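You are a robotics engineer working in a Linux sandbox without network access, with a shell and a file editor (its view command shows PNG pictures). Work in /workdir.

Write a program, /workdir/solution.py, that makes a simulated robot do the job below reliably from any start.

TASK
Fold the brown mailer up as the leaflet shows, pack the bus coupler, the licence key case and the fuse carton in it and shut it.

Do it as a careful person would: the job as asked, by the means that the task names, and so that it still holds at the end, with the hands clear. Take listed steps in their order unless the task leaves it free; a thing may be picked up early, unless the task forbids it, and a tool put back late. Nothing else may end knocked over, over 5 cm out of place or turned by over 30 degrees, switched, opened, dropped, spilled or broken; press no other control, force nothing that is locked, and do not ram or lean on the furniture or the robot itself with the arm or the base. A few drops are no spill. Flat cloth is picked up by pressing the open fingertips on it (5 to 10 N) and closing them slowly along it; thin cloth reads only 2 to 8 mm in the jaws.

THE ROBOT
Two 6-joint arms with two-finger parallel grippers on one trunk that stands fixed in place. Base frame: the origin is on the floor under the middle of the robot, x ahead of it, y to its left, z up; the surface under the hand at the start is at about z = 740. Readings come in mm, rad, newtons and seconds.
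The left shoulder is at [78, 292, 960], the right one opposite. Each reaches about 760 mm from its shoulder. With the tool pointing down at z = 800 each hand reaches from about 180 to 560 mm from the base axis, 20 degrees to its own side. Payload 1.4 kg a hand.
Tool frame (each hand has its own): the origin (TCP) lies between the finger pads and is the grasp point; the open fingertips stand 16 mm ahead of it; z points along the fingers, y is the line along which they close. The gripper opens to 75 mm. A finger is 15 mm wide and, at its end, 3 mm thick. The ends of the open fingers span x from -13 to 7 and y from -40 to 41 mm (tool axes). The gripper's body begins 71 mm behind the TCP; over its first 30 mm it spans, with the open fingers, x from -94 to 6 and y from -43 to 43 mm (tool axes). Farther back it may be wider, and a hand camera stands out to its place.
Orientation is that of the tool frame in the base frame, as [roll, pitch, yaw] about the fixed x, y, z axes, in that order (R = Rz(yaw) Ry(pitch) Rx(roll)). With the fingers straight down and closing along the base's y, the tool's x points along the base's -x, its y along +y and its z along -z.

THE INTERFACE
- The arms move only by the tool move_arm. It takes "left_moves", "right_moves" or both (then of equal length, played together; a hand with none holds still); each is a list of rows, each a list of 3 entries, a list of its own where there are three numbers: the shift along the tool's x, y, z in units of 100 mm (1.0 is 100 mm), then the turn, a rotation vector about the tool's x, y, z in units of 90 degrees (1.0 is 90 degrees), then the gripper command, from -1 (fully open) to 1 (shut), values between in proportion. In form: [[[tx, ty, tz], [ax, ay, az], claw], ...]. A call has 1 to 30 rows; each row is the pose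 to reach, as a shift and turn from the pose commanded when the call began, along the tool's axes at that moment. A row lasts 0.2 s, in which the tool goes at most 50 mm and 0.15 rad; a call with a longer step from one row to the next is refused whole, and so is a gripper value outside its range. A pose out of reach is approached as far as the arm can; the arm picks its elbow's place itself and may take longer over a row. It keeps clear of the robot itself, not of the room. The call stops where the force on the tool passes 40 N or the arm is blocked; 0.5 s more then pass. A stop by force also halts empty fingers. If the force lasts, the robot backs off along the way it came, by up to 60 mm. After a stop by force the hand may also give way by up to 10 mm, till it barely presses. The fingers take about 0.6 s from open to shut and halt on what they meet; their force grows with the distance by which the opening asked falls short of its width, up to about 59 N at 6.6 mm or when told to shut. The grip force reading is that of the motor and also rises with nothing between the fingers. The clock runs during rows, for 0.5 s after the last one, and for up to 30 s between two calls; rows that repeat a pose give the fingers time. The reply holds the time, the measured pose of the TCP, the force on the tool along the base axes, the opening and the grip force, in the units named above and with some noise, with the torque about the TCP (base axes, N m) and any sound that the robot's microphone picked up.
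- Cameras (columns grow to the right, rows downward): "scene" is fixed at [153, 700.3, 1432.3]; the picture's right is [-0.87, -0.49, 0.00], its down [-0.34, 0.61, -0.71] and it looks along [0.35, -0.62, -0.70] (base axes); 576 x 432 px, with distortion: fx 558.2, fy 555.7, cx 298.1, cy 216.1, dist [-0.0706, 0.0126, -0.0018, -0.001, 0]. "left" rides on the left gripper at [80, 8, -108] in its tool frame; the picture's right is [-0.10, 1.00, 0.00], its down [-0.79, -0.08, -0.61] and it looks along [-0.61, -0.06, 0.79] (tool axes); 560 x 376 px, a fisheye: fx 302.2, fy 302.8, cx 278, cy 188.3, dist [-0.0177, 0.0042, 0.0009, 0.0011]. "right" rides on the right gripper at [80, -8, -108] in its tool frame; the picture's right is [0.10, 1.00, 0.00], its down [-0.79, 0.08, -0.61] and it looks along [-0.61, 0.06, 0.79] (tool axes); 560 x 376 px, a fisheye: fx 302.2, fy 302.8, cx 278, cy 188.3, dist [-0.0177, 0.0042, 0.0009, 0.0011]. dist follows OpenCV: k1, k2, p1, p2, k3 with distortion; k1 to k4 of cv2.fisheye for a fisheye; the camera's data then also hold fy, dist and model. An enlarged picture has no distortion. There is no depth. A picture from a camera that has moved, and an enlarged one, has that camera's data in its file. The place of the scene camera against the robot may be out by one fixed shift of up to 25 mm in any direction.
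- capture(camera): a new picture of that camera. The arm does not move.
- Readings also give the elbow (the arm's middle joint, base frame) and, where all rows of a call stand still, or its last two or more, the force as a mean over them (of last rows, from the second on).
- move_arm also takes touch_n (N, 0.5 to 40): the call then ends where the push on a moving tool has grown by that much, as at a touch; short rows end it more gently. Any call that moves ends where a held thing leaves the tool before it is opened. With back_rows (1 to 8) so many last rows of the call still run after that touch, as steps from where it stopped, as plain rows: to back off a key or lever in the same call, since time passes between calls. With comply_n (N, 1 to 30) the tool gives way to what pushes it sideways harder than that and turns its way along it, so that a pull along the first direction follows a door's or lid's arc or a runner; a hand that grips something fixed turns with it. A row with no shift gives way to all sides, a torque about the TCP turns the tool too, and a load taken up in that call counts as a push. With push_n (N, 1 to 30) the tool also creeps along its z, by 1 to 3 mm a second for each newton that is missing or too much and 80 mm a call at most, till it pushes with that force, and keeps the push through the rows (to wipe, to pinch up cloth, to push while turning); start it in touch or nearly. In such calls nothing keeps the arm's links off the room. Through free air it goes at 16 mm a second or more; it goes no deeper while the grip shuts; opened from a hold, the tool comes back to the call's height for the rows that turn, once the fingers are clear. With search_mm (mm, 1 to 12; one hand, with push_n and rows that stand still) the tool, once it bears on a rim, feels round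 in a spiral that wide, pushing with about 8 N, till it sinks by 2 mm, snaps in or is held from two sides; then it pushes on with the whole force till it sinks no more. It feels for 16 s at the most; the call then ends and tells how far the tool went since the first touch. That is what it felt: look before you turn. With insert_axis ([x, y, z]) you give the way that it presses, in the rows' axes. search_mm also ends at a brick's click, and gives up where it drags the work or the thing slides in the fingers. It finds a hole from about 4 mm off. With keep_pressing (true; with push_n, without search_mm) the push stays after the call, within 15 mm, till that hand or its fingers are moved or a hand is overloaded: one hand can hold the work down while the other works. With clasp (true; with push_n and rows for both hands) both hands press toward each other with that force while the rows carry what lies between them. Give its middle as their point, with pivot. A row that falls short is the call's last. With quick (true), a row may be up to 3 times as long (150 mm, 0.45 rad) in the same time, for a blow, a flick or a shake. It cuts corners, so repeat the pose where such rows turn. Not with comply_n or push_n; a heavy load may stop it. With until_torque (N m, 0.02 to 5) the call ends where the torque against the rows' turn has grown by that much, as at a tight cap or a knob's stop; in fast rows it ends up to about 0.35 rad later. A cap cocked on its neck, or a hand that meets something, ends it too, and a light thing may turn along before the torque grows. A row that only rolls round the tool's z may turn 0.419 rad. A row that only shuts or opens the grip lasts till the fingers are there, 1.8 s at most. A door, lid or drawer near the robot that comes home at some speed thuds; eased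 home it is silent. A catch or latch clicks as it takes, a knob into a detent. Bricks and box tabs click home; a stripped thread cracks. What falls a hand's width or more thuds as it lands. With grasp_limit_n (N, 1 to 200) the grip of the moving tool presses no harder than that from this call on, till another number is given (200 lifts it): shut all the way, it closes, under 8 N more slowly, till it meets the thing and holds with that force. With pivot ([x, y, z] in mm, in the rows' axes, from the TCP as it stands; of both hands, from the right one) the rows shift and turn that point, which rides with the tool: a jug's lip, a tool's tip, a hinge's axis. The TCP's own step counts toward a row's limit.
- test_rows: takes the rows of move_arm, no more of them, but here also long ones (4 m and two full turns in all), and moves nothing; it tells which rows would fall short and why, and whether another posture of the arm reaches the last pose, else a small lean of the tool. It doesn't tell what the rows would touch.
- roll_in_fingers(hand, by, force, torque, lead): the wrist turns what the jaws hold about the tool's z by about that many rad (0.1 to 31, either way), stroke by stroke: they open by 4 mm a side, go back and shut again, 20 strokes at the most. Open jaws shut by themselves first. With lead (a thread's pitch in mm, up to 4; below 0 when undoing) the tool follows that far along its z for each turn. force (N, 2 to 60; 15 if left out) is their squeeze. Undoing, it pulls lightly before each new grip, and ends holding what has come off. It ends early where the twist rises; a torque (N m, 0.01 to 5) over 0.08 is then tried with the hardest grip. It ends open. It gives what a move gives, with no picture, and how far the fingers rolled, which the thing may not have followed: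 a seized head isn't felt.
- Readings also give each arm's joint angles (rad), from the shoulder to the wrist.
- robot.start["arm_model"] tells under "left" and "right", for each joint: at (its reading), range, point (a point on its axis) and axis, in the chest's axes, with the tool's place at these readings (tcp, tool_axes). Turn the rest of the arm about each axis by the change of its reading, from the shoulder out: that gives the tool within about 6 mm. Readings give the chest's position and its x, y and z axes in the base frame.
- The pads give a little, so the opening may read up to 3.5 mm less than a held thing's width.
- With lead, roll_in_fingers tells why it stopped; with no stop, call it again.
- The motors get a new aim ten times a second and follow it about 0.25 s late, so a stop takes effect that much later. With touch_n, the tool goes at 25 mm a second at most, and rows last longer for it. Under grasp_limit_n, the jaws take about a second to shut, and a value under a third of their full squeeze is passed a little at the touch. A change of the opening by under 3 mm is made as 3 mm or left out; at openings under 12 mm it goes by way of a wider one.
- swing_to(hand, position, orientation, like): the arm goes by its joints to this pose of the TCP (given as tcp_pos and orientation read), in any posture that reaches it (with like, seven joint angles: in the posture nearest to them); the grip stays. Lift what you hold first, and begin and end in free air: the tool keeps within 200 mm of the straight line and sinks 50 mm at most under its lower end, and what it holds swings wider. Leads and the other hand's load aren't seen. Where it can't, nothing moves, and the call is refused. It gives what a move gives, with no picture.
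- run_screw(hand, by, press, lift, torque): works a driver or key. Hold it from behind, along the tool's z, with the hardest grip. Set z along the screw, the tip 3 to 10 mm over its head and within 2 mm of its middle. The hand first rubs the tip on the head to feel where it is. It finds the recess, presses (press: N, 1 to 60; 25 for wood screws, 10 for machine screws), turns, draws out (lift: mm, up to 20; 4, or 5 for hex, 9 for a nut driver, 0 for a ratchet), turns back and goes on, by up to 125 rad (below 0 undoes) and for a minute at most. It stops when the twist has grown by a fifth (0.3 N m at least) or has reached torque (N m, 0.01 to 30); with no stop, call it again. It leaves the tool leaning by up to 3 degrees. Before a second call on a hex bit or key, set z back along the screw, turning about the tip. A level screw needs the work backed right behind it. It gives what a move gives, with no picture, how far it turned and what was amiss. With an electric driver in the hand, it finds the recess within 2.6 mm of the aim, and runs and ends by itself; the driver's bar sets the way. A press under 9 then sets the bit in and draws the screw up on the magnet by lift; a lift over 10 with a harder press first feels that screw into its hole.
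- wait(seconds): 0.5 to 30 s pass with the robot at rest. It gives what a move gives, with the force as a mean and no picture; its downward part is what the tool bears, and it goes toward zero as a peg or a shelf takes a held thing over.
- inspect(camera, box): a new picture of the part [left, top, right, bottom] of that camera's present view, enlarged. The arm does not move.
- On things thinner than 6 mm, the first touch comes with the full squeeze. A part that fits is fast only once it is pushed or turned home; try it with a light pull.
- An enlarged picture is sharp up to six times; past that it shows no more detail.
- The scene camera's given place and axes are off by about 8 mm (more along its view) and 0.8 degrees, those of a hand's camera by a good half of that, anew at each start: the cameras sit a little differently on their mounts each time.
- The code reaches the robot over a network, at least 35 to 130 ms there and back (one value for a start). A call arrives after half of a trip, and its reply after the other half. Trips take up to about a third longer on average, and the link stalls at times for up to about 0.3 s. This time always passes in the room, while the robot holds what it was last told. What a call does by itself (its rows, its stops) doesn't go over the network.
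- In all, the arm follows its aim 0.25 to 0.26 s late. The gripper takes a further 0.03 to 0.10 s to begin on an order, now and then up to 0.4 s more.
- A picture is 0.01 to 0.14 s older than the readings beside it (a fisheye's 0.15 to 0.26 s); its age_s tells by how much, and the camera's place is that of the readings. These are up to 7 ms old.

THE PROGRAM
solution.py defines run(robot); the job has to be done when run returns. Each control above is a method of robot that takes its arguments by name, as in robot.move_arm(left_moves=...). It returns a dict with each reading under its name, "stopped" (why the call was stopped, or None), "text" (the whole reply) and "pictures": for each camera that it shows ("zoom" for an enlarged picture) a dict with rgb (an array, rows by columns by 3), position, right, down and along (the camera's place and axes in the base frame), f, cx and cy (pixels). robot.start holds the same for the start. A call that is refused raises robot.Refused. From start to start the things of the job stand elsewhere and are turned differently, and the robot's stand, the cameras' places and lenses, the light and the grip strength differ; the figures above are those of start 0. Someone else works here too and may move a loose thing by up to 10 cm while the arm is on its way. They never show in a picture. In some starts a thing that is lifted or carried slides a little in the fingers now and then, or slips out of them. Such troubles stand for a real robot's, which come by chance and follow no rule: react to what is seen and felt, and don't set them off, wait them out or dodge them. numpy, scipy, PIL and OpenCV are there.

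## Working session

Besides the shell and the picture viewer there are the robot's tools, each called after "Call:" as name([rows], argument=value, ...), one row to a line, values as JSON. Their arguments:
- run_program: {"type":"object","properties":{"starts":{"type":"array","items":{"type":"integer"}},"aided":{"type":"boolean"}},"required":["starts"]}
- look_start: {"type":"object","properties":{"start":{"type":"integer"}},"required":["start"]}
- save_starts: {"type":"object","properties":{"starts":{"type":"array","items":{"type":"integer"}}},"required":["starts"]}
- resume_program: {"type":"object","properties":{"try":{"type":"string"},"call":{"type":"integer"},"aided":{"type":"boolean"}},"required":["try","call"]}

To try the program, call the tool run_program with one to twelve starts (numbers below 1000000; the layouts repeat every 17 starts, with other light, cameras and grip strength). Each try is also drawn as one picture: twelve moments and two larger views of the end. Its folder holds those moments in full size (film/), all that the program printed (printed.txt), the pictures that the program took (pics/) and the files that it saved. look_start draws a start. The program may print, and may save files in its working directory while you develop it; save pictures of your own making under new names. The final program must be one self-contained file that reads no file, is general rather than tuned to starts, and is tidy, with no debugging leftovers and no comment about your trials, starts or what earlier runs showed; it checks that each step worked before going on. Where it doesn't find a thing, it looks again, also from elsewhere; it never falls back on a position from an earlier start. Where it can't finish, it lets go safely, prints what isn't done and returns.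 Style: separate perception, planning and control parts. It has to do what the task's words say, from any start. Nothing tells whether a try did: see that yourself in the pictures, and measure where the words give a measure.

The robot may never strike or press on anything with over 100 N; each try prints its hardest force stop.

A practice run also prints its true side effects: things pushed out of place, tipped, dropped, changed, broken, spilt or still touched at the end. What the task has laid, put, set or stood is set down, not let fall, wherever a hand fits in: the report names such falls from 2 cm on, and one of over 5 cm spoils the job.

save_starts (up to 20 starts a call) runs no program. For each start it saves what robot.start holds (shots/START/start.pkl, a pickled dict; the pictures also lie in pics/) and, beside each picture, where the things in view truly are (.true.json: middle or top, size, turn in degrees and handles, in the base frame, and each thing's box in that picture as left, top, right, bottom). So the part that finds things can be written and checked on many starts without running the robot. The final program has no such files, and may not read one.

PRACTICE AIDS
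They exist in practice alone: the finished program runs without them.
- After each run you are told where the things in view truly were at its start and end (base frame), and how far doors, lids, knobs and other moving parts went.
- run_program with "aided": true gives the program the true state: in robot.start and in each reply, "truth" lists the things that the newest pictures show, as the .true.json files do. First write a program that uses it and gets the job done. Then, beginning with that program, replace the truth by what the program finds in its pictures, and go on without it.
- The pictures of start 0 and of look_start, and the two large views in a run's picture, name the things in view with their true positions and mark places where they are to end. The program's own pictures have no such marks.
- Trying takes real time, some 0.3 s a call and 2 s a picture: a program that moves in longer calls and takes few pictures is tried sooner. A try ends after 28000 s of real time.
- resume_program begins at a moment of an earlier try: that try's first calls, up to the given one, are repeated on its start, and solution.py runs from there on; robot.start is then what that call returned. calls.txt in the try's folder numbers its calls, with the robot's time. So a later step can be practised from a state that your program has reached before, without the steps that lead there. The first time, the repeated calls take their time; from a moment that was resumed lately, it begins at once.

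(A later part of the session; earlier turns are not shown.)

```bash
cd /workdir; sed -n 1,330p src/g_job.py
```

```text
# ======================================================================================
# The job
# ======================================================================================

class Job:
    def __init__(self, robot):
        self.arms = Arms(robot)
        self.box = self.room = self.route = self.holder = self.load = None
        self.angles = dict.fromkeys(PANELS, 0.0)
        self.things = {}
        self.groups, self.frames, self.touches = [], [], []

    # ---- looking ---------------------------------------------------------------------

    def go_home(self, *hands):
        self.arms.swing(**{hand: home_pose(hand) for hand in hands or HANDS})

    def look_from(self, hand, pose):
        self.arms.swing(rest=2, **{hand: pose})
        return self.arms.look(hand)

    def find_blank(self):
        self.go_home()
        self.arms.swing(rest=2, **{hand: survey_poses(hand)[0] for hand in HANDS})
        views = [self.arms.look(hand) for hand in HANDS]
        guess = search_blank(views)
        for view in views:
            sighting = sight_blank(view, guess)
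            if sighting:
                self.box = blank_frame(view, sighting)
        if self.box is None:
            raise Failure("the flat mailer was not found")
        self.go_home()

    def learn_arms(self):
        """Views of the blank and a touch on it tell how the arms truly lie; the blank has to lie still meanwhile."""
        for _ in range(3):
            self.find_blank()
            self.groups, self.frames, self.touches, sightings = [], [], [], []
            for hand in HANDS:
                sightings += [sight_blank(self.look_from(hand, pose), self.box)
                              for pose in calibration_poses(hand, self.box) if self.arms.models[hand].reaches(pose)]
                self.go_home(hand)
            if all(sum(seen.hand == hand for seen in sightings if seen) >= 4 for hand in HANDS):
                self.note_sightings(sightings, self.box)
                self.feel_blank()
                self.look_at_blank(self.box)
                if self.frames[0].near(self.frames[1], 8, 3) and all_agree(self.groups[0], self.arms.models, self.frames[0]):
                    return
            self.arms.adopt({hand: ArmModel(hand) for hand in HANDS})
        raise Failure("the blank could not be measured")

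    def note_sightings(self, group, frame):
        self.groups.append([sighting for sighting in group if sighting])
        models, self.frames = calibrate(self.groups, [*self.frames, frame], self.touches)
        self.arms.adopt(models)
        self.box = self.frames[-1]

    def feel_blank(self):
        """Both hands come down on the blank, which tells the true height of the fingertips."""
        grip = Frame(self.box.x, self.box.y, np.clip(wrap(self.box.yaw, 90), -30, 30))
        self.arms.swing(**drag_poses(grip, 90))
        self.arms.move(**drag_poses(grip, 20))
        for height in (2, -3, -8, -13):
            self.arms.move(step=8, **{hand: pressing(pose, 4) for hand, pose in drag_poses(grip, height).items()})
            if all(self.arms.push(hand)[2] < -3.5 for hand in HANDS):
                break
        self.touches = [(hand, self.arms.read_tip(hand), TABLE_Z + CARD) for hand in HANDS]
        self.lift_off(*HANDS)
        self.go_home()

    def look_at_blank(self, guess):
        group = []
        for hand in HANDS:
            view = self.look_from(hand, overview_pose(hand, guess))
            group.append(sight_blank(view, guess) or sight_blank(view, search_blank([view])))
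            self.go_home(hand)
            if group[-1]:
                guess = blank_frame(view, group[-1])
        self.note_sightings(group, guess)

    def survey(self, *hands):
        views = []
        for poses in zip(*map(survey_poses, hands)):
            self.arms.swing(rest=2, **dict(zip(hands, poses)))
            views += [self.arms.look(hand) for hand in hands]
        self.go_home(*hands)
        return views

    def find_things(self, *names):
        views = self.survey(*HANDS)
        for name in names:
            self.things[name] = find_thing(name, views, TableMap(3.0))
            if self.things[name] is None:
                raise Failure(f"the {name} was not found")
        return views

    def look_round(self):
        self.room = Room(self.find_things(*THINGS), self.box, self.things)
        self.route = plan_route(self.room, self.box)

    def approach(self, name, hand, hover):
        """Brings a hand over a thing and looks again; tells whether the thing lies about where it was expected."""
        expected = self.things[name]
        place = find_thing(name, [self.look_from(hand, hover)], TableMap.around(expected))
        if place is None:
            self.go_home(hand)
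            self.find_things(name)
            return False
        self.things[name] = place
        return np.linalg.norm(place.origin - expected.origin) < 25 and abs(wrap(place.yaw - expected.yaw, 180)) < 15

    def observe(self, hand, creases=()):
        """Looks where the mailer stands and how far some creases, which were just worked on, are folded."""
        guesses = [{**self.angles, **{name: rest_of(name).usual for name in creases}}, self.angles]
        if "lid" in creases:
            guesses.append(SHUT)
        for _ in range(3):
            views = [self.look_from(hand, pose) for pose in mailer_poses(hand, self.box)]
            self.go_home(hand)
            box, angles, share = read_mailer(views, self.box, guesses, {"back", "front", "lid", *creases})
            if share > 0.68:
                self.box, self.angles = box, angles
                return views
            self.box = search_mailer(views, self.box, guesses[0])
        raise Failure("the mailer was not seen where and as it should be")

    def is_folded(self, crease):
        return self.angles[crease] >= rest_of(crease).least

    # ---- making room -----------------------------------------------------------------

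    def mailer_points(self):
        return np.vstack(placed_plates(self.box, self.angles))

    def places_for(self, name, keep_clear):
        place = self.things[name]
        others = [thing_rim(*thing) for thing in self.things.items() if thing[0] != name]
        return parking_places(self.room, nearer_hand(place), place, np.vstack([self.mailer_points(), *others]), keep_clear)

    def tow(self, name, goal):
        """The fingertips press on a thing and draw it over the table."""
        arms, hand, up = self.arms, nearer_hand(self.things[name]), THING_HEIGHT - 5
        if self.approach(name, hand, over_thing(hand, self.things[name])):
            start = self.things[name]
            pull = (goal.origin - start.origin) / max(np.linalg.norm(goal.origin - start.origin), 1)
            arms.move(**{hand: tow_pose(hand, start, 45)})
            arms.move(step=8, **{hand: [tow_pose(hand, start, THING_HEIGHT), tow_pose(hand, start, up, 3.5)]})
            arms.move(step=10, **{hand: [tow_pose(hand, place, up, 3.5, pull) for place in way(start, goal, count=5)]})
            self.lift_off(hand)
            self.things[name] = goal
            self.approach(name, hand, over_thing(hand, goal))
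        self.go_home(hand)

    def clear_way(self):
        swept = swept_points(self.box, self.route).reshape(-1, 3)
        for name in THINGS:
            for margin in (25, 18, 12, 6):
                if distances(thing_rim(name, self.things[name]), swept).min() > margin:
                    break
                self.tow(name, self.places_for(name, swept)[0])

    # ---- sliding the blank -----------------------------------------------------------

    def slide_blank(self, goal):
        for _ in range(8):
            if self.box.near(goal, 20, 7):
                return
            turn, shift = wrap(goal.yaw - self.box.yaw), (goal.origin - self.box.origin)[:2]
            share = 1 / np.ceil(max(abs(turn) / 56, np.linalg.norm(shift) / 130))
            self.look_at_blank(self.drag(share * turn, share * shift))
        raise Failure("the blank could not be turned")

    def drag(self, turn, shift):
        arms, box = self.arms, self.box
        stroke = 1.38 * turn + 5 * np.sign(turn)
        start, end = Frame(box.x, box.y, -stroke / 2), Frame(box.x + shift[0], box.y + shift[1], stroke / 2)
        arms.swing(**drag_poses(start, 90))
        arms.move(step=15, **{hand: [raised(pose, 10), pressing(pose, 4)] for hand, pose in drag_poses(start, CARD).items()})
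        arms.move(step=9, **drag_stroke(start, end))
        self.lift_off(*HANDS)
        self.go_home()
        return Frame(end.x, end.y, box.yaw + turn)

    # ---- holding and lifting ---------------------------------------------------------

    def press(self, hand, pose, down=12):
        self.arms.swing(**{hand: backed_off(raised(pose, 40), 130)})
        self.arms.move(**{hand: [backed_off(raised(pose, 12), 30), raised(pose, 12)]})
        self.arms.move(step=10, **{hand: [pose, pressing(pose, down)]})

    def lift_off(self, *hands):
        tips = {hand: self.arms.tip(hand) for hand in hands}
        self.arms.move(step=15, **{hand: [tip, raised(tip, 10)] for hand, tip in tips.items()})
        self.arms.move(**{hand: [backed_off(raised(tip, 10), 30), backed_off(raised(tip, 40), 100)]
                          for hand, tip in tips.items()})

    def let_go(self):
        """Sets down what is carried, opens both hands a little and draws them back."""
        load, self.holder, self.load = self.load, None, None
        if load and self.arms.opening(load.hand) > 30:
            with suppress(Stopped):
                self.put_back(load)
        for hand in HANDS:
            tip = self.arms.tip(hand)._replace(gap=min(self.arms.opening(hand) + 20, MAX_GAP))
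            with suppress(Stopped):
                self.arms.move(step=10, rest=3, squeeze=200, **{hand: tip})
            with suppress(Stopped):
                self.arms.move(step=20, **{hand: [backed_off(tip, 60), raised(backed_off(tip, 90), 40)]})
            with suppress(Stopped):
                self.go_home(hand)

    def catch_edge(self, flap):
        """Presses one corner of the fingertips against the edge of a flat flap.

        Returns a function that gives the pose which holds that edge at an angle.
        """
        arms, hand = self.arms, flap.hand

        def beside(out, up, inward=0.0, upward=0.0):
            return flap.cornered(flap.at(flap.length + out, up, 3, inward, upward), *LIFTING_CORNER)

        arms.swing(**{hand: flap.at(flap.length + 14, 100, 5)})
        arms.move(**{hand: beside(12, 12)})
        arms.move(step=8, **{hand: beside(12, -1, upward=-5)})
        table = flap.locate(arms.tip(hand))[1]
        arms.move(step=6, **{hand: [beside(12, table), beside(2, table, flap.preload), beside(2, table, flap.preload, -6)]})
        edge = flap.locate(arms.tip(hand))[0]

        def holding(angle, load, axes=LIFTING_CORNER):
            return raised(flap.cornered(flap.around(edge, angle, 0, 1.5, load, flap.preload), *axes), table)

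        return holding

    def scoop(self, flap, height, load):
        """Drags the edge of a long flap up by friction and rolls the fingertips under it.

        The far corner of the fingertips lifts; tilting then brings their near corner below the card.
        """
        holding = self.catch_edge(flap)
        lift = [(0, 3, 10, -10), (0.07, 3, 10, -10), (0.2, 3, 10, -10), (0.33, 3, 10, -10), (0.5, 3, -26, -10),
                (0.65, 28, -26, -5), (0.85, 52, -24, 0), (1, 70, -22, 0)]
        path = [holding(np.degrees(np.arcsin(share * height / flap.length)), load, axes) for share, *axes in lift]
        self.arms.move(step=12, turn=6, **{flap.hand: path})

    def crease(self, flap, leans, start, top=170, radius=52):
        """With the fingertips behind a flap, folds it over, waits for it to set and lets it back gently."""
        def on_flap(angle, share=1.0):
            return flap.around(radius, angle, np.interp(angle, *leans), 4,
                               share * crease_moment(flap.width, angle) / radius)

        self.arms.move(step=12, **{flap.hand: [on_flap(a) for a in range(start, top + 1, 5)]})
        self.arms.wait(8)
        self.arms.move(step=10, **{flap.hand: [on_flap(a, np.interp(a, (0.47 * top, 0.85 * top), (0, 1)))
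                                               for a in np.linspace(top, 0.38 * top, top // 12)]})

    # ---- the leaflet's steps ---------------------------------------------------------

    def raise_back(self, attempt):
        if self.angles["back"] < 10:
            self.slide_blank(self.route.sideways)
        arms, work = self.arms, self.box.turned(-90)
        along, preload = SCOOPS[attempt % len(SCOOPS)]
        chain = Flap("left", work, BASE_X, TUCK_END - BASE_X, 2 * EAR_Y, max(along, 365 - work.x), preload)
        self.press("right", work.pose(0, -28, CARD, tool_axes(0, -50)), 16)
        self.scoop(chain, 60, 0.3)
        arms.move(step=10, left=[chain.around(radius, a, lean, 4, crease_moment(chain.width, a) / radius)
                                 for radius, a, lean in LID_LIFT])
        self.crease(chain, ((55, 100), (70, 45)), 55)
        arms.move(left=[chain.at(70, 45, 60), chain.at(200, 110, 30)])
        self.go_home("left")
        self.lift_off("right")
        self.go_home("right")

    def raise_front(self):
        """A flat front wall is too short to be dragged up: tipping the blank back by its lid lets the fingertips under it."""
        arms, work = self.arms, self.box.turned(-90)
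        along = -20 if work.x > 372 else 22
        wall = Flap("right", work, BASE_X, WALL, 2 * EAR_Y, along)
        before_lid, hold = work.pose(-20, 10, 185, tool_axes(-25)), work.pose(along - 5, 24, CARD, tool_axes(-10))
        arms.swing(right=wall.at(WALL + 60, 80, 50))
        arms.move(left=[*round_lid(work), before_lid], right=wall.at(WALL + 18, 8, 62))
        arms.move(step=14, left=work.pose(-20, 150, 185, tool_axes(-25)))
        arms.move(step=15, right=wall.at(WALL - 24, 7, 62))
        arms.move(step=14, left=before_lid)
        arms.move(left=[work.pose(-45, 10, 100, tool_axes(-10)), raised(hold, 15)])
        arms.move(step=10, left=[hold, pressing(hold, 25)])
        arms.move(step=10, right=wall.around(52, 12, 62, 4))
        self.crease(wall, ((55, 90, 140), (62, 45, 55)), 20, 150, 54)
        arms.move(right=[wall.at(70, 60, 40), wall.at(130, 130, 20)])
        self.go_home("right")
        arms.move(step=15, left=[arms.tip("left"), raised(hold, 12)])
        arms.move(left=[work.pose(-45, 10, 100, tool_axes(-10)), *reversed(round_lid(work))])
        self.go_home("left")

    def grip_front(self, hand, along):
        arms, box = self.arms, self.box
        arms.move(**{hand: [front_grip(hand, box, 14, along, 110, 60), front_grip(hand, box, 14, along, 46, 60)]})
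        arms.move(step=4, rest=2, squeeze=200, **{hand: front_grip(hand, box, 2, along, 46, 0)})
        if arms.opening(hand) < 0.8:
            raise Stopped("the jaws missed the front wall")
        self.holder = hand

    def slide_mailer(self, along):
        """The hand that holds the front wall slides the mailer to its place and holds it down there."""
        hand, goal = self.holder, self.route.ahead
        self.arms.move(turn=4, **{hand: [front_grip(hand, frame, 2, along, 46, 0, 2) for frame in way(self.box, goal)]})
        self.arms.move(step=10, **{hand: front_grip(hand, goal, 2, along, 46, 0, 15)})
        self.box = goal
        self.observe(OTHER[hand])

    def hold_front(self, hand, along=40):
        if self.holder == hand and self.box.near(self.route.ahead, 20, 7):
            return
        self.leave_front()
        self.arms.swing(**{hand: front_grip(hand, self.box, 20, along + 100, 160, 60)})
        self.grip_front(hand, along)
        if self.box.near(self.route.ahead, 16, 6):
            self.arms.move(step=10, **{hand: front_grip(hand, self.box, 2, along, 46, 0, 15)})
        else:
            self.slide_mailer(along)

    def leave_front(self):
        hand, self.holder = self.holder, None
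        if hand:
            tip = self.arms.tip(hand)
            along, box = SIDE[hand] * self.box.to_local(tip.p)[1], self.box
            self.arms.move(step=10, **{hand: tip._replace(gap=0.0)})
            self.arms.move(step=3, rest=2, **{hand: shifted(tip, -8 * box.R[:, 0])._replace(gap=45.0)})
```

```bash
cd /workdir; sed -n 331,660p src/g_job.py
```

```text
            self.arms.move(**{hand: [front_grip(hand, box, 10, along, 115, 45), front_grip(hand, box, 20, along + 100, 160, 45)]})
            self.go_home(hand)

    def centre_mailer(self, hand):
        """Leaves the mailer free and in its place."""
        if not self.box.near(self.route.ahead, 28, 10):
            self.hold_front(hand)
        self.leave_front()

    def turn_ahead(self):
        """The left hand reaches round the lid for the standing front wall and turns the mailer by it."""
        for _ in range(3):
            if self.box.near(self.route.ahead, 120, 45):
                return
            try:
                self.arms.move(left=round_lid(self.box.turned(-90)))
                self.grip_front("left", 0)
                self.slide_mailer(0)
            except Stopped:
                self.let_go()
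                self.observe("right")
        raise Failure("the mailer could not be turned to face ahead")

    def fold_ears(self, hand):
        self.hold_front(OTHER[hand])
        for end, wall in ((1, "back"), (-1, "front")):
            if not self.is_folded(f"{hand} {wall} ear"):
                self.fold_ear(hand, end)
        self.go_home(hand)

    def fold_ear(self, hand, end):
        arms, ear = self.arms, Ear(hand, self.box, end, 75 if end > 0 else 88)
        start = shifted(ear.behind(0), (24 if end > 0 else -16) * self.box.R[:, 0])
        outside = shifted(start, 50 * SIDE[hand] * self.box.R[:, 1])
        arms.swing(**{hand: raised(outside, 70)})
        arms.move(**{hand: [outside, start]})
        arms.move(step=10, **{hand: [ear.behind(a) for a in range(0, 151, 10)]})
        arms.wait(6)
        arms.move(step=8, **{hand: [ear.behind(a, np.interp(a, (85, 145), (0, 1))) for a in range(140, 59, -10)]})
        arms.move(**{hand: backed_off(ear.behind(60, 0), 70)})

    def fold_side(self, hand):
        self.hold_front(OTHER[hand])
        self.straighten_back(hand)
        outer, top, inner = (self.angles[f"{hand} {part}"] for part in ("outer", "top", "inner"))
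        if top + inner < 45:
            self.raise_side(hand)
        else:
            around = around_side(hand, self.box, outer, top + inner)
            self.arms.swing(**{hand: backed_off(around, 110)})
            self.arms.move(step=20, **{hand: around})
        self.arms.insist(hand, roll_path(hand, self.box, top + inner), step=7, turn=4.5)
        self.lock_side(hand)
        self.go_home(hand)

    def straighten_back(self, hand):
        """The side wall's top only gets over the ears when the back wall is nearly upright.

        A crease sticks where it is left, within some degrees, so a nudge will do.
        """
        for top in (92, 94, 96) if self.is_folded(f"{OTHER[hand]} outer") else (98, 102, 108):
            if self.angles["back"] > 81:
                return
            path = [behind_back(hand, self.box, a) for a in (52, 75, 86, top, 88, 82, 72, 52)]
            behind, aside = shifted(path[0], 42 * self.box.R[:, 0]), 85 * SIDE[hand] * self.box.R[:, 1]
            self.arms.swing(**{hand: raised(shifted(behind, aside), 30)})
            self.arms.move(**{hand: [shifted(behind, aside), behind]})
            self.arms.move(step=8, **{hand: path})
            self.arms.move(**{hand: [shifted(path[0], aside), raised(shifted(path[0], aside), 120)]})
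            self.observe(hand, ["back"])

    def raise_side(self, hand):
        """The other hand, which holds the front wall, tilts the mailer so that the fingertips get under the flap."""
        arms, holder = self.arms, OTHER[hand]
        flap = Flap(hand, self.box, BASE_Y, FLAP_END - BASE_Y, 2 * BASE_X, along=-25)
        hold = arms.aims[holder]
        level = hold._replace(force=np.zeros(3))
        arms.swing(**{hand: flap.at(flap.length + 40, 80, 55)})
        arms.move(step=8, turn=2, **{holder: [level, tilted(level, self.box, hand, 12)]})
        arms.move(**{hand: flap.at(flap.length + 20, 28, 55)})
        arms.move(step=15, **{hand: flap.at(flap.length - 24, 28, 55)})
        arms.move(step=8, turn=2, **{holder: [level, hold]})
        arms.move(step=10, **{hand: [flap.around(radius, a, np.interp(a, (15, 45), (55, 66)), 4, 0.9) for radius, a in
                                     ((122, 18), (120, 30), (115, 45), (112, 60), (112, 75), (112, 90))]})
        if np.linalg.norm(arms.tip(hand).p - arms.aims[hand].p) > 14:
            raise Stopped("the side flap has caught on something")

    def lock_side(self, hand):
        """A firm pinch brings the tab over its slot; the jaws ease, and the palm presses the wall down till it clicks."""
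        arms, box = self.arms, self.box
        for down in (14, 17, 20, 22):
            arms.insist(hand, wall_pinch(hand, box, 30, 0), squeeze=200, rest=4)
            arms.insist(hand, wall_pinch(hand, box, 30, 0), squeeze=4, rest=2)
            arms.insist(hand, [wall_pinch(hand, box, 20, 0, 2), wall_pinch(hand, box, 14, 0, down)], step=5, rest=2)
            arms.insist(hand, wall_pinch(hand, box, 14, 13, down), rest=3)
            arms.insist(hand, wall_pinch(hand, box, 28, 13), step=10)
            if "click" in arms.heard:
                break
        arms.move(rest=2, squeeze=200, **{hand: wall_pinch(hand, box, 28, 30)})
        arms.move(**{hand: backed_off(wall_pinch(hand, box, 40, 30), 110)})

    def bring_in_reach(self, name):
        """Tows a thing that can't be gripped where it lies to where it can. Returns the grip."""
        for _ in range(4):
            model = self.arms.models[nearer_hand(self.things[name])]
            in_the_way = np.vstack([self.mailer_points(), self.room.standing])
            grip = choose_grip(model, self.things[name], in_the_way)
            if grip:
                return grip
            places = self.places_for(name, self.mailer_points())
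            self.tow(name, next((place for place in places if all(
                choose_grip(model, place.turned(turn), in_the_way) for turn in (0, -15, 15))), places[0]))
        raise Failure(f"the {name} could not be brought within reach")

    def pick(self, name):
        arms, width = self.arms, THINGS[name].width
        for _ in range(5):
            hand, place, lean = self.bring_in_reach(name)
            if not self.approach(name, hand, item_grip(place, lean, CARRY_HEIGHT, MAX_GAP)):
                continue
            seen, gap = self.things[name], min(width + 26, MAX_GAP)
            place = Frame(seen.x, seen.y, place.yaw + wrap(seen.yaw - place.yaw, 180))
            arms.move(**{hand: item_grip(place, lean, 55, gap)})
            arms.follow(hand, [item_grip(place, lean, up, gap) for up in (36, 22, 4)], 12)
            arms.move(squeeze=25, rest=6, **{hand: arms.aims[hand]._replace(gap=0.0)})
            if abs(arms.opening(hand) - width) < 6:
                self.load = Grip(hand, place, lean)
                arms.move(step=20, **{hand: item_grip(place, lean, CARRY_HEIGHT, 0)})
                return
            arms.move(squeeze=200, rest=3, **{hand: arms.aims[hand]._replace(gap=MAX_GAP)})
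            arms.move(**{hand: item_grip(place, lean, CARRY_HEIGHT, MAX_GAP)})
        raise Failure(f"the {name} could not be picked up")

    def put_in(self, name, floor):
        arms, gap, (hand, _, lean) = self.arms, THINGS[name].width + 7, self.load

        def at(*place):
            return over_box(hand, self.box, lean, *place)

        arms.swing(**{hand: at(-10, 250, CARRY_HEIGHT)})
        arms.move(**{hand: [at(-22, 160, CARRY_HEIGHT), at(-22, 0, CARRY_HEIGHT), at(-2, 0, 100)]})
        arms.move(step=15, **{hand: at(-2, 0, floor + 14)})
        arms.move(step=5, **{hand: at(-2, 0, floor + 4, 0, 3)})
        if arms.tip(hand).p[2] > arms.aims[hand].p[2] + 12:
            raise Stopped(f"the {name} came down on something")
        self.load = None
        arms.move(rest=4, squeeze=200, **{hand: at(-2, 0, floor + 4, gap)})
        arms.move(step=20, **{hand: [at(-2, 0, 90, gap), at(-25, 0, CARRY_HEIGHT, gap)]})
        arms.move(**{hand: at(-30, 250, 130, gap)})

    def put_back(self, load):
        arms, (hand, place, lean) = self.arms, load
        tip = arms.tip(hand)._replace(gap=0.0)
        arms.move(step=15, **{hand: raised(tip, TABLE_Z + CARRY_HEIGHT + 20 - tip.p[2])})
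        arms.move(**{hand: over_box(hand, self.box, lean, -30, 250, CARRY_HEIGHT + 10)})
        arms.swing(**{hand: item_grip(place, lean, CARRY_HEIGHT, 0)})
        arms.move(step=10, **{hand: [item_grip(place, lean, 14, 0), item_grip(place, lean, 4, 0, 2)]})

    def pack(self, name):
        floor = CARD + THING_HEIGHT * (len(THINGS) - len(self.things))
        for _ in range(4):
            hand = nearer_hand(self.things[name])
            try:
                self.centre_mailer(OTHER[hand])
                self.pick(name)
                self.put_in(name, floor)
            except Stopped as stop:
                print(f"Starting with the {name} again: {stop}")
                self.let_go()
            if lies_inside(name, self.observe(hand), self.box, floor):
                del self.things[name]
                return
            self.find_things(name)
        raise Failure(f"the {name} could not be put in")

    def fold_lid_flaps(self, hand):
        """Folds the wing on a hand's side, and the tuck flap, while the other hand holds the lid."""
        self.centre_mailer(OTHER[hand])
        self.clamp_lid(OTHER[hand])
        if not self.is_folded(f"{hand} wing"):
            self.fold_wing(hand)
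        if not self.is_folded("tuck"):
            self.fold_tuck(hand)
        self.go_home(hand)
        self.leave_lid(OTHER[hand])
        self.go_home()

    def fold_last_wing(self, hand):
        self.hold_front(OTHER[hand])
        self.fold_wing(hand)
        self.go_home(hand)
        self.leave_front()

    def clamp_lid(self, hand):
        arms = self.arms
        arms.swing(**{hand: raised(lid_clamp(hand, self.box, 175, 50), 20)})
        arms.move(**{hand: lid_clamp(hand, self.box, 64, 50)})
        arms.move(squeeze=200, rest=4, **{hand: lid_clamp(hand, self.box, 64, 0)})

    def leave_lid(self, hand):
        self.arms.move(rest=3, **{hand: lid_clamp(hand, self.box, 64, 40)})
        self.arms.move(**{hand: lid_clamp(hand, self.box, 170, 40)})

    def fold_wing(self, hand):
        arms, box = self.arms, self.box
        start = shifted(behind_wing(hand, box, 0), 16 * box.R[:, 0])
        outside = shifted(start, 55 * SIDE[hand] * box.R[:, 1])
        arms.swing(**{hand: raised(outside, 30)})
        arms.move(**{hand: [outside, start]})
        arms.move(step=10, **{hand: [behind_wing(hand, box, a) for a in (*range(0, 150, 10), 152)]})
        arms.wait(6)
        arms.move(step=8, **{hand: [behind_wing(hand, box, a, np.interp(a, (85, 145), (0, 1))) for a in range(140, 59, -10)]})
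        arms.move(**{hand: backed_off(behind_wing(hand, box, 60, 0), 70)})

    def fold_tuck(self, hand):
        """The soft wrists need to be told the force: it grows till the flap gives, and the other hand answers it."""
        arms, box, holder = self.arms, self.box, OTHER[hand]
        hold = arms.aims[holder]

        def push_to(angle, push, **options):
            pose = behind_tuck(hand, box, angle, push)
            arms.move(**options, **{hand: pose, holder: hold._replace(force=-pose.force * (1, 1, 0))})

        start = shifted(behind_tuck(hand, box, 0), 16 * box.R[:, 0])
        arms.swing(**{hand: shifted(start, 80 * SIDE[hand] * box.R[:, 1])})
        arms.move(**{hand: start})
        angle, push = 0.0, 1.5
        for _ in range(25):
            push_to(min(angle + 14, 120), push, step=10)
            before, angle = angle, tuck_angle(box, arms.tip(hand))
            if angle > 114:
                break
            push = np.clip(push + (min(before + 12, 118) - angle) / 10, 0.5, 7)
        arms.wait(6)
        for angle, share in ((100, 0.7), (80, 0.3), (60, 0), (40, 0)):
            push_to(angle, share * push, step=8)
        arms.move(**{hand: shifted(behind_tuck(hand, box, 40), 110 * SIDE[hand] * box.R[:, 1])})

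    def shut_lid(self, hand):
        arms, box = self.arms, self.box
        start = corner_pinch(hand, box, 0, 50, 0, 25)
        arms.swing(**{hand: shifted(raised(start, 30), 60 * SIDE[hand] * box.R[:, 1])})
        arms.move(**{hand: raised(start, 15)})
        path = [(2, 70, 0, 22), (5, 88, 0, 18), (10, 100, 0, 15), (16, 105, 0, 10), (22, 106, 0, 4), (28, 108, 0, 0), (35, 110, -3),
                (42, 113, -8), (48, 115, -13), (54, 116, -18), (60, 115, -22), (65, 113, -25)]
        arms.follow(hand, [corner_pinch(hand, box, *step) for step in path], 15)
        self.press_lid(OTHER[hand], hand)

    def press_lid(self, hand, pincher):
        """One hand takes the lid over from the one that pinches it, and presses it home."""
        arms, box = self.arms, self.box
        arms.swing(**{hand: backed_off(on_lid(hand, box, 66, 20), 80)})
        arms.move(**{hand: on_lid(hand, box, 66, 15)})
        arms.move(step=5, **{hand: on_lid(hand, box, 68, 0, 2.5)})
        released = arms.tip(pincher)._replace(gap=MAX_GAP)
        arms.move(step=3, **{pincher: released})
        arms.move(**{pincher: [backed_off(released, 25), shifted(backed_off(released, 70), 60 * SIDE[pincher] * box.R[:, 1])]})
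        arms.move(step=5, **{hand: [on_lid(hand, box, lid, 0, down) for lid, down in ((78, 3), (88, 3), (92, 4), (94, 8))]})
        self.square_front(pincher)
        arms.move(step=3, **{hand: [on_lid(hand, box, 90), on_lid(hand, box, 90, 12)]})
        arms.move(**{hand: backed_off(on_lid(hand, box, 90, 40), 80)})
        self.go_home()

    def square_front(self, hand):
        """The tuck flap pushes the front wall outward as it goes in; the fingertips push it back."""
        before = front_grip(hand, self.box, 24, 30, 56, 0)
        against = front_grip(hand, self.box, 6, 30, 56, 0)._replace(force=3 * self.box.R[:, 0])
        self.arms.swing(**{hand: front_grip(hand, self.box, 30, 130, 130, 0)})
        self.arms.move(**{hand: [raised(before, 40), before]})
        self.arms.move(step=6, rest=8, **{hand: against})
        self.arms.move(step=6, **{hand: before})
        self.arms.move(**{hand: [raised(before, 40), front_grip(hand, self.box, 30, 130, 130, 0)]})

    # ---- the whole -------------------------------------------------------------------

    def achieve(self, creases, eye, step, attempts=3, sound=""):
        """Does a step till the pictures of one hand show its creases folded, and till its sound was heard."""
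        self.arms.heard = ""
        for attempt in range(attempts):
            try:
                step(attempt)
            except Stopped as stop:
                print(f"Letting go of the {creases[0]} fold: {stop}")
                self.let_go()
            self.observe(eye, creases)
            unfolded = [name for name in creases if not self.is_folded(name)]
            if not unfolded and sound in self.arms.heard:
                return
        if unfolded:
            raise Failure(f"the {' and the '.join(unfolded)} would not fold")

    def make_room(self):
        self.learn_arms()
        self.look_round()
        self.clear_way()
        self.slide_blank(self.route.via)

    def raise_ends(self):
        self.achieve(["back"], "right", self.raise_back, 8)
        self.achieve(["front"], "right", lambda _: self.raise_front())
        self.turn_ahead()

    def turn_in_ears(self):
        for hand in ("right", "left"):
            self.achieve([f"{hand} back ear", f"{hand} front ear"], hand, lambda _: self.fold_ears(hand))

    def roll_sides(self):
        for hand in ("left", "right"):
            creases = [f"{hand} outer", f"{hand} top", f"{hand} inner"]
            self.achieve(creases, hand, lambda _: self.fold_side(hand), 4, "click")

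    def pack_things(self):
        for name in THINGS:
            self.pack(name)

    def fold_flaps(self):
        self.achieve(["right wing", "tuck"], "right", lambda _: self.fold_lid_flaps("right"))
        self.achieve(["left wing"], "left", lambda _: self.fold_last_wing("left"))

    def shut(self):
        self.achieve(["lid", "tuck"], "right", lambda _: self.shut_lid("right"), 1)
```

```bash
cd /workdir; cat src/d_vision.py
```

```text
# ======================================================================================
# Perception
# ======================================================================================

class View:
    """A picture of a hand camera: where the camera was, and what its colours tell."""

    def __init__(self, picture, model, tip, gap):
        self.hand, self.tip = model.hand, tip
        axes = np.column_stack([picture["right"], picture["down"], picture["along"]])
        self.read = vec(*picture["position"]), Rotation.from_matrix(axes).as_matrix()
        self.p, self.R = model.true_camera(tip, self.read)
        self.focal = vec(picture["f"], picture["fy"])
        self.centre = vec(picture["cx"], picture["cy"])
        self.bend = [*picture["dist"][::-1], 1.0]
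        self._sort_colours(picture["rgb"])
        self.hidden = self._robot_parts(Pose(*model.true_tip(*tip), gap))
        self.evidence = ((2 * self.card - 1) * (1 - self.hidden)).astype(np.float32)

    def _sort_colours(self, rgb):
        """The gripper's grey body at the lower rim of the picture tells what is neutral."""
        smooth = gaussian_filter(rgb.astype(np.float32), (0.6, 0.6, 0)) + 4
        self.height, self.width = smooth.shape[:2]
        body = smooth[-32:-6, self.width // 2 - 50:self.width // 2 + 50].reshape(-1, 3)
        self.rgb = smooth / np.exp(np.median(np.log(body / body[:, 1:2]), axis=0)).astype(np.float32)
        log = np.log(self.rgb)
        self.red, self.yellow = log[..., 0] - log[..., 1], log[..., 1] - log[..., 2]
        self.table = ramp(self.red, -0.03, -0.1) * ramp(self.yellow, 0.04, 0.12) * ramp(self.red, -0.36, -0.28)
        light = self.rgb.mean(axis=2)
        self.light = light / np.average(light, weights=self.table + 1e-3)
        self.card = (ramp(self.red, 0.0, 0.09) * ramp(self.yellow, 0.08, 0.16) * ramp(self.yellow, 0.75, 0.55)
                     * ramp(self.light, 0.22, 0.38))
        self.pale = (ramp(self.red, -0.16, -0.08) * ramp(self.red, 0.12, 0.08) * ramp(self.yellow, 0.4, 0.25)
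                     * ramp(self.light, 1.2, 1.4))
        self.tints = {"green": ramp(self.red, -0.28, -0.42) * ramp(self.yellow, 0.15, 0.3),
                      "blue": ramp(self.red + self.yellow, -0.3, -0.6),
                      "yellow": ramp(self.yellow, 0.45, 0.75) * ramp(self.red, -0.15, 0.0),
                      "grey": ramp(np.abs(self.red + 0.03), 0.15, 0.1) * ramp(np.abs(self.yellow + 0.05), 0.18, 0.13)}

    def _robot_parts(self, hand):
        """Grey patches that reach in from the picture's rim and are dark or lie where the gripper is."""
        gripper = cv2.dilate(silhouette(self, gripper_corners(hand)), np.ones((21, 21)))
        grey = (self.tints["grey"] > 0.5) & ((self.light < 0.72) | (gripper > 0))
        grey = cv2.morphologyEx(grey.astype(np.uint8), cv2.MORPH_OPEN, np.ones((5, 5)))
        patches = cv2.connectedComponents(cv2.dilate(grey, np.ones((7, 7))))[1]
        at_rim = np.concatenate([patches[0], patches[-1], patches[:, 0], patches[:, -1]])
        return np.isin(patches, at_rim[at_rim > 0]).astype(np.float32)

    def project(self, points, camera=None):
        p, R = camera or (self.p, self.R)
        q = (np.asarray(points) - p) @ R
        radius = np.hypot(q[..., 0], q[..., 1]) + 1e-9
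        angle = np.minimum(np.arctan2(radius, q[..., 2]), 1.5)
        return self.centre + self.focal * q[..., :2] * (angle * np.polyval(self.bend, angle**2) / radius)[..., None]

    def shows(self, pixels, margin=4):
        return np.all((pixels >= margin) & (pixels < vec(self.width, self.height) - margin - 1), axis=-1)

    @staticmethod
    def sample(image, pixels, order=1):
        return map_coordinates(image, [pixels[..., 1], pixels[..., 0]], order=order, mode="nearest")


def silhouette(view, bodies):
    """The pixels that some convex bodies cover."""
    mask = np.zeros(view.card.shape, np.uint8)
    for points in bodies:
        cv2.fillConvexPoly(mask, cv2.convexHull(np.round(16 * view.project(points)).astype(np.int32)), 1, shift=4)
    return mask


class TableMap:
    """A grid over the table: rows along x, columns along y."""

    def __init__(self, cell, x_range=(0, 900), y_range=(-620, 620)):
        self.cell = cell
        x, y = np.meshgrid(np.arange(*x_range, cell), np.arange(*y_range, cell), indexing="ij")
        self.points = np.stack([x, y, np.full(x.shape, TABLE_Z)], axis=-1)

    @classmethod
    def around(cls, place):
        return cls(2.0, (place.x - 130, place.x + 130), (place.y - 130, place.y + 130))

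    def paint(self, view, image, height=0.0):
        """A layer of a picture laid on the table, and which cells the picture shows."""
        pixels = view.project(self.points + vec(0, 0, height))
        steep = np.linalg.norm(self.points - view.p, axis=-1) < 2.2 * (view.p[2] - TABLE_Z)
        seen = steep & view.shows(pixels) & (view.sample(view.hidden, pixels, 0) == 0)
        return view.sample(image, pixels), seen

    def mosaic(self, views, layer, height):
        """A layer of several pictures laid on the table; those taken from most nearly above count most."""
        total, weights = 0.0, 1e-9
        for view in views:
            values, seen = self.paint(view, layer(view), height)
            weight = seen / (1 + (np.linalg.norm(self.points[..., :2] - view.p[:2], axis=-1) / 150)**6)
            total, weights = total + weight * values, weights + weight
        return total / weights


def find_thing(name, views, grid, floor=0.0):
    """Where a thing lies: the best match of its size, its tint and its pale label. None if nothing matches."""
    thing = THINGS[name]
    tints = [grid.mosaic(views, lambda view: view.tints[tint], floor + THING_HEIGHT / 2) for tint in thing.tints]
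    label = grid.mosaic(views, lambda view: view.pale, floor + THING_HEIGHT / 2)
    body = cv2.morphologyEx(np.max([*tints, label], axis=0), cv2.MORPH_CLOSE, np.ones(2 * [int(15 / grid.cell)]))
    offsets = TableMap(grid.cell, (-60, 61), (-60, 61)).points
    best = (0.6, None)
    for yaw in range(-90, 90, 4):
        beyond = np.max(np.abs(offsets @ rot_z(yaw))[..., :2] - (thing.length / 2, thing.width / 2), axis=-1)
        top, around = ramp(beyond, 3, -3), ramp(beyond, 0, 9) * ramp(beyond, 18, 15)
        score = (mean_under(body, top) - mean_under(body, around)) * (
            ramp(mean_under(tints[0], top), 0.02, 0.07) * ramp(mean_under(label, top), 0.01, 0.04))
        at = np.unravel_index(np.argmax(score), score.shape)
        if score[at] > best[0]:
            best = score[at], Frame(*grid.points[at][:2], yaw)
    return best[1]


def mean_under(image, shape):
    return cv2.filter2D(image, -1, shape / shape.sum(), borderType=cv2.BORDER_CONSTANT)


class Room:
    """The table's front edge, and what stands on the table apart from the flat blank and the things to pack."""

    def __init__(self, views, blank, things):
        grid = TableMap(4.0)
        table, seen = np.array([grid.paint(view, view.table) for view in views]).transpose(1, 0, 2, 3)
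        bare = np.max(table * seen, axis=0) > 0.5
        self.edge = grid.points[np.argmax(bare.sum(axis=1) > 40), 0, 0]
        taken = cv2.morphologyEx((seen.any(axis=0) & ~bare).astype(np.uint8), cv2.MORPH_OPEN, np.ones((3, 3)))
        points = grid.points[(taken > 0) & (grid.points[..., 0] > self.edge + 12)]
        known = np.vstack([*placed_plates(blank, {}), *(thing_rim(*thing) for thing in things.items())])
        self.standing = points[~on_blank(blank.to_local(points)) & (distances(points, known) > 16)] + vec(0, 0, 45)


def search_blank(views):
    """The rough place of the flat blank: the best match of its shape to the card in the pictures."""
    grid = TableMap(8.0)
    evidence = np.zeros(grid.points.shape[:2], np.float32)
    for view in views:
        card, seen = grid.paint(view, view.card)
        evidence += seen * (2 * card - 1)
    offsets = TableMap(grid.cell, (-328, 329), (-328, 329)).points
    best = (-np.inf, None)
    for yaw in range(0, 360, 4):
        local = (offsets @ rot_z(yaw))[..., :2]
        shape = on_blank(local.reshape(-1, 2)).reshape(local.shape[:2]).astype(np.float32)
        score = cv2.filter2D(evidence, -1, 2 * shape - cv2.dilate(shape, np.ones((9, 9))),
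                             borderType=cv2.BORDER_CONSTANT)
        at = np.unravel_index(np.argmax(score), score.shape)
        if score[at] > best[0]:
            best = score[at], Frame(*grid.points[at][:2], yaw)
    return best[1]


def find_rim(view, pixels, outward, reach):
    """Near each pixel, the place where card ends in the outward direction, and whether it does."""
    steps = np.arange(-reach - 2, reach + 2.01, 0.5)
    lines = pixels[:, None] + steps[None, :, None] * outward[:, None]
    card = view.sample(view.card, lines)
    drop = edge = card[:, :-8] - card[:, 8:]
    if reach <= 4:
        red = view.sample(view.rgb[..., 0], lines)
        edge = (red[:, 3:-5] - red[:, 5:-3]) * (drop > 0.3)
    rows, at = np.arange(len(pixels)), np.clip(np.argmax(edge, axis=1), 1, edge.shape[1] - 2)
    before, peak, after = edge[rows, at - 1], edge[rows, at], edge[rows, at + 1]
    shift = steps[4:-4][at] + 0.5 * np.clip((before - after) / (2 * (before - 2 * peak + after) - 1e-9), -1, 1)
    found = pixels + shift[:, None] * outward
    return found, view.shows(found) & (drop[rows, at] > 0.4) & (view.sample(view.hidden, found, 0) == 0)


def pixel_normals(view, points, normals, camera=None):
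    """Pixels of points on level rims, and the direction across the rim at each."""
    pixels = view.project(points, camera)
    along = view.project(points + np.cross((0, 0, 1), normals), camera) - pixels
    across = along[:, ::-1] * (1, -1) / (np.linalg.norm(along, axis=1, keepdims=True) + 1e-9)
    return pixels, across * np.sign(np.sum(across * (view.project(points + normals, camera) - pixels), 1))[:, None]


def robust_step(residuals, size, scale, damping):
    """One Gauss-Newton step from zero that gives little weight to residuals beyond scale."""
    r = residuals(np.zeros(size))
    J = np.column_stack([(residuals(0.1 * unit) - r) / 0.1 for unit in np.eye(size)])
    weights = 1 / (1 + (r / scale)**2)
    return -np.linalg.solve(J.T @ (J * weights[:, None]) + damping * np.eye(size), J.T @ (weights * r))


Sighting = namedtuple("Sighting", "hand tip read p R")


def sight_blank(view, guess):
    """The camera's place and axes in the frame of the flat blank; None if its outline doesn't fit."""
    points, normals = BLANK_RIM
    p, R = guess.to_local(view.p), guess.R.T @ view.R
    for reach in (30, 24, 16, 10, 6, 4, 3, 3):
        pixels, across = pixel_normals(view, points, normals, (p, R))
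        found, good = find_rim(view, pixels, across, reach)
        if good.sum() < 60:
            return None

        def misses(x):
            camera = p + x[:3], from_rotvec(x[3:] / 200) @ R
            return np.sum((view.project(points[good], camera) - found[good]) * across[good], axis=1)

        for _ in range(4):
            x = robust_step(misses, 6, max(0.5, reach / 4), 0.3 if reach > 6 else 0.02)
            p, R = p + x[:3], from_rotvec(x[3:] / 200) @ R
    close = np.sum(np.abs(misses(np.zeros(6))) < 0.7)
    open_to_view = np.sum(view.shows(pixels) & (view.sample(view.hidden, pixels, 0) == 0))
    return Sighting(view.hand, view.tip, view.read, p, R) if close > max(70, 0.55 * open_to_view) else None


def blank_frame(view, sighting):
    """Where the blank lies by one picture."""
    R = view.R @ sighting.R.T
    yaw = np.degrees(np.arctan2(R[1, 0] - R[0, 1], R[0, 0] + R[1, 1]))
    return Frame(*(view.p - R @ sighting.p)[:2], yaw)


def all_agree(sightings, models, frame):
    """Whether all sightings show the blank in the same place."""
    return all(np.linalg.norm(frame.to_world(seen.p) - models[seen.hand].true_camera(seen.tip, seen.read)[0]) < 10
               for seen in sightings)


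def cover(views, box, angles):
    """By how many pixels card outweighs other things within the mailer's silhouette."""
    plates = placed_plates(box, angles)
    return sum(cv2.sumElems(view.evidence * silhouette(view, plates))[0] for view in views)


def rim_pixels(view, box, angles):
    """The pixels of the plates' points, the direction across the rim at each, and which the robot doesn't hide."""
    pixels = view.project(np.vstack(placed_plates(box, angles)))
    along = view.project(np.vstack(placed_plates(box, angles, 1.0))) - pixels
    across = along[:, ::-1] * (1, -1) / (np.linalg.norm(along, axis=1, keepdims=True) + 1e-9)
    return pixels, across, view.shows(pixels) & (view.sample(view.hidden, pixels, 0) == 0) & across.any(axis=1)


def outline_marks(view, box, angles, reach):
    """The plates' points that lie on the silhouette and in view; the way out there; where card ends, and if it does."""
    mask = silhouette(view, placed_plates(box, angles))
    pixels, across, shown = rim_pixels(view, box, angles)
    side = view.sample(mask, pixels - 1.8 * across, 0).astype(int) - view.sample(mask, pixels + 1.8 * across, 0)
    index = np.flatnonzero((side != 0) & shown)
    outward = (side[:, None] * across)[index]
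    return index, outward, *find_rim(view, pixels[index], outward, reach)


def fit_outline(views, box, angles, creases):
    """The mailer's frame and the angles of some creases by its outline, and the share of the outline that fits."""
    def unpack(x):
        return (Frame(box.x + x[0], box.y + x[1], box.yaw + x[2] / 2),
                {**angles, **{name: angles[name] + change for name, change in zip(creases, x[3:])}})

    def misses(x, marks):
        points = np.vstack(placed_plates(*unpack(x)))
        return np.concatenate([np.sum((view.project(points[index]) - found) * outward, axis=1)[good]
                               for view, (index, outward, found, good) in zip(views, marks)])

    x = np.zeros(3 + len(creases))
    for reach in (16, 12, 8, 5, 5):
        marks = [outline_marks(view, *unpack(x), reach) for view in views]
        for _ in range(2):
            x = x + robust_step(lambda step: np.append(misses(x + step, marks), (x + step) / 3), len(x), reach / 4, 0.5)
    return *unpack(x), np.sum(np.abs(misses(x, marks)) < 3) / max(40, sum(len(index) for index, *_ in marks))


def unobstructed(view, box, angles, points):
    """Which of some points no panel hides from the camera."""
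    eye, points, free = box.to_local(view.p), box.to_local(points), np.ones(len(points), bool)
    for name, (R, t) in fold(angles).items():
        start, rays = (eye - t) @ R, (points - eye) @ R
        share = (CARD / 2 - start[2]) / (rays[:, 2] + 1e-9)
        in_front = (share > 0) & ((1 - share) * np.linalg.norm(rays, axis=1) > 6)
        free &= ~(in_front & inside(PANELS[name].outline, start + share[:, None] * rays))
    return free


def rim_contrast(views, box, angles, flap):
    """How sharply the brightness changes across the free rim of a flap; this also shows against other card."""
    rim, steps = free_rim(flap), []
    for view in views:
        pixels, across, shown = (values[rim] for values in rim_pixels(view, box, angles))
        shown &= unobstructed(view, box, angles, np.vstack(placed_plates(box, angles))[rim])
        line = np.log([view.sample(view.light, pixels + offset * across) for offset in np.arange(-2.5, 3)])
        steps += list(np.minimum(np.abs(line[3:] - line[:3]).max(axis=0), 0.2)[shown])
    return np.sum(steps) / (len(steps) + 15)


def nearby_frames(box, shifts, turns):
    return [Frame(box.x + dx, box.y + dy, box.yaw + turn) for dx, dy, turn in product(shifts, shifts, turns)]


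def likeliest_angle(views, box, angles, crease):
    """A large panel is told by the silhouette; a small flap also by its rim, as it often lies before other card."""
    def score(angle):
        trial = {**angles, crease: angle}
        contrast = rim_contrast(views, box, trial, crease) if crease in SMALL_FLAPS else 0.0
        return cover(views, box, trial) + 20000 * contrast - 3 * abs(angle - angles[crease])

    return max(possible_angles(crease), key=score)


def read_mailer(views, box, guesses, creases):
    """The mailer's frame, its angles and the share of its outline that fits, from guesses at the angles."""
    small, large = ([name for name in PANELS if name in creases and (name in SMALL_FLAPS) == kind] for kind in (1, 0))
    angles = dict(max(guesses, key=lambda guess: cover(views, box, guess)))
    for shift, turn in ((10, 3), (4, 1.5)):
        frames = nearby_frames(box, (0, -shift, shift), (0, -turn, turn))
        box = max(frames, key=lambda frame: cover(views, frame, angles))
        for name in large:
            angles[name] = likeliest_angle(views, box, angles, name)
    box, angles, _ = fit_outline(views, box, angles, large)
    for name in small:
        angles[name] = likeliest_angle(views, box, angles, name)
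    return fit_outline(views, box, angles, large + small)


def search_mailer(views, box, angles):
    """The rough frame of a mailer that has been moved."""
    for shifts, turns in ((range(-120, 121, 30), (0, -20, 20)), ((0, -15, 15), range(-24, 25, 6))):
        box = max(nearby_frames(box, shifts, turns), key=lambda frame: cover(views, frame, angles))
    return box


def lies_inside(name, views, box, floor):
    """Whether a thing's tints show on top of what the mailer holds."""
    x, y = np.meshgrid(np.arange(-40, 41, 2.0), np.arange(-66, 67, 2.0))
    points = box.to_world(np.stack([x, y, np.full(x.shape, floor + THING_HEIGHT)], axis=-1))
    return any(view.sample(sum(view.tints[tint] for tint in THINGS[name].tints) * (1 - view.hidden),
                           view.project(points)).mean() > 0.08 for view in views)


def calibrate(groups, frames, touches):
    """The arm models and blank frames that explain what was seen and felt.

    There is one group of sightings for each frame; a touch is a hand, its pose read and the true height.
    """
    count = len(ArmModel.SPREAD)

    def unpack(x):
        models = {hand: ArmModel(hand, ArmModel.USUAL + ArmModel.SPREAD * x[i * count:(i + 1) * count])
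                  for i, hand in enumerate(HANDS)}
        moves = x[2 * count:].reshape(-1, 3)
        return models, [Frame(f.x + m[0], f.y + m[1], f.yaw + m[2]) for f, m in zip(frames, moves)]

    def misses(x):
        models, placed = unpack(x)
        result = [x[:2 * count], [(models[hand].true_tip(*tip)[0][2] - z) / 0.6 for hand, tip, z in touches]]
        for group, frame in zip(groups, placed):
            for seen in group:
                p, R = models[seen.hand].true_camera(seen.tip, seen.read)
                turn = to_rotvec(frame.R @ seen.R @ R.T)
                result += [(frame.to_world(seen.p) - p + np.cross(turn, 200 * R[:, 2])) / 0.7, np.degrees(turn) / 0.15]
        return np.concatenate(result)

    x = np.zeros(2 * count + 3 * len(frames))
    for scale in (100, 100, 4, 3):
        x = x + robust_step(lambda step: misses(x + step), len(x), scale, 1e-4)
    return unpack(x)
```

```bash
cd /workdir; cat dev/s2.py dev/build.py dev/final.sh dev/ed.py; cat tmp/q.py; cat dev/dry.py
```

```text
def script(job,spy): stages(job,spy,ALL)
"""build.py script.py [RUN[_startS] checkpoint]"""
import sys,glob,base64,pickle
src=''.join(open(f).read() for f in sorted(glob.glob('/workdir/src/[a-h]_*.py')))
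state=None
if len(sys.argv)>2:
    f=sorted(glob.glob('/workdir/runs/%s*/cp_%s.pkl'%(sys.argv[2].zfill(3),sys.argv[3])))[0]; b=open(f,'rb').read(); state=base64.b64encode(b).decode()
    print('resume',f.split('/')[3],pickle.loads(b)[0])
out=src+open('/workdir/dev/hook.py').read()+'\nSTATE=%r\n'%state+open(sys.argv[1]).read()
compile(out,'s','exec'); open('/workdir/solution.py','w').write(out)
if len(sys.argv)>2:
    import subprocess; sys.stdout.flush(); subprocess.run(['python3','/workdir/dev/drys.py',sys.argv[1],f])
#!/bin/bash
cd /workdir; cat src/[a-h]_*.py > solution.py; python3 -m pyflakes solution.py 2>/dev/null; python3 -c "compile(open('solution.py').read(),'s','exec')"; awk 'length>120' solution.py | wc -l
def sub(f,a,b,n=1):
    f='/workdir/src/'+{'a':'a_base','b':'b_arm','c':'c_mailer','d':'d_vision','e':'e_plan','f':'f_control','g':'g_job','h':'h_main'}[f]+'.py' if len(f)==1 else f
    s=open(f).read(); assert s.count(a)>=1,(f,a); assert n==0 or s.count(a)==n,(f,a,s.count(a)); open(f,'w').write(s.replace(a,b))
def redo(f,start,end,new):
    """replace from start up to (not including) end"""
    f='/workdir/src/'+{'a':'a_base','b':'b_arm','c':'c_mailer','d':'d_vision','e':'e_plan','f':'f_control','g':'g_job','h':'h_main'}[f]+'.py' if len(f)==1 else f
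    s=open(f).read(); assert s.count(start)==1,(start,s.count(start)); a=s.index(start); b=s.index(end,a+1) if end else len(s); open(f,'w').write(s[:a]+new+s[b:])
exec(open('/workdir/dev/dry.py').read())
Job.observe=lambda s,*a:s.angles.update(back=85)
DryArms.opening=lambda s,h: max(s.aims[h].gap,2)
A={**dict.fromkeys(PANELS,0.),**both(back=63,front=88,back_ear=88,front_ear=88)}
for x,yaw in ((330,83),(330,97),(350,90),(373,83),(373,97),(410,90),(450,90),(470,90)):
    b=Frame(x,10,yaw); j=dry(b,[lambda j:j.raise_back(0),'raise_front'],holder=None,route=Route(b,b,b),angles=dict(A))
for x in (380,395,425):
  for h in HANDS:
    b=Frame(x,0,0)
    for o,t,i in ((0,0,0),(52,35,74),(90,70,107)):
      AA={**A,h+' outer':o,h+' top':t,h+' inner':i}
      j=dry(b,[lambda j:j.fold_side(h)],holder=None,route=Route(b,b,b),angles=dict(AA))
      if x==395 and h=='left':
        L=j.arms.log
        j.arms.log=[l for l in L if l[0]=='straighten_back'][:2]; sweep(j,AA,limit=12)
        if o: j.arms.log=[l for l in L if l[0]=='fold_side'][:2]; sweep(j,{**AA,'back':85},limit=25)
# offline dry run of job steps: reach and (optionally) clearance
exec(open('/workdir/dev/lib.py').read()); exec(open('/workdir/dev/clear.py').read())
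import pickle,inspect as _insp
class DryArms(Arms):
    def __init__(s):
        s.models={h:ArmModel(h) for h in HANDS}; s.aims={h:home_pose(h) for h in HANDS}
        s.sent={h:forward(h,s.models[h].joints_for(s.aims[h])[0]) for h in HANDS}; s.heard=''; s.rows=0; s.calls=0; s.log=[]; s.low={}
    def read_tip(s,h): return s.sent[h]
    def tip(s,h): return s.aims[h]._replace(force=np.zeros(3))
    def opening(s,h): return s.aims[h].gap
    def push(s,h): return s.aims[h].force
    def wait(s,t): s.rows+=5*t
    def _joints(s,h,pose):
        q,m=s.models[h].joints_for(pose); cam=pose.p+pose.R@vec(80,0,-124)
        if m<0.1 or (cam[0]<190 and cam[2]<960):
            fr=[f for f in _insp.stack() if f.function not in('_joints','_subdivide','move','swing','<genexpr>','<dictcomp>')][0]
            k=(fr.function,fr.lineno,h); s.low[k]=min(s.low.get(k,(9,999))[0],round(m,2)),min(s.low.get(k,(9,999))[1],int(cam[0]) if cam[2]<960 else 999)
        return q
    def _play(s,rows,rest,**o):
        n=max(map(len,rows.values()))+rest; s.rows+=n; s.calls+=1
        fr=[f for f in _insp.stack() if f.function not in('_play','move','swing')][0]
        s.log.append((fr.function,fr.lineno,{h:s.aims[h] for h in HANDS},rows)); s.sent.update({h:p[-1][:2] for h,p in rows.items()})
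def dry(box,steps,show=False,**attrs):
    j=object.__new__(Job); j.arms=DryArms(); j.box=box; j.__dict__.update(attrs)
    for st in steps: getattr(j,st)() if isinstance(st,str) else st(j)
    print(box,'%.0fs'%(j.arms.rows*.2+j.arms.calls*.6),j.arms.low); return j
def sweep(j,angles,ignore=(),limit=15,every=2):
    for fn,ln,aims,rows in j.arms.log:
        for h,path in rows.items():
            oth=rows.get(OTHER[h]); res=[clear(p,j.box,angles,ignore,tip=True,other=oth[min(i,len(oth)-1)] if oth else aims[OTHER[h]]) for i,p in list(enumerate(path))[::-every]]
            a=min(res,key=lambda r:float(r.split()[0])); b=min(res,key=lambda r:float(r.split('hands')[1].split()[0]))
            if float(a.split()[0])<limit or float(b.split('hands')[1].split()[0])<limit: print(' ',fn,ln,h[0],a.split('|')[0],'|',b.split('|')[1])
```

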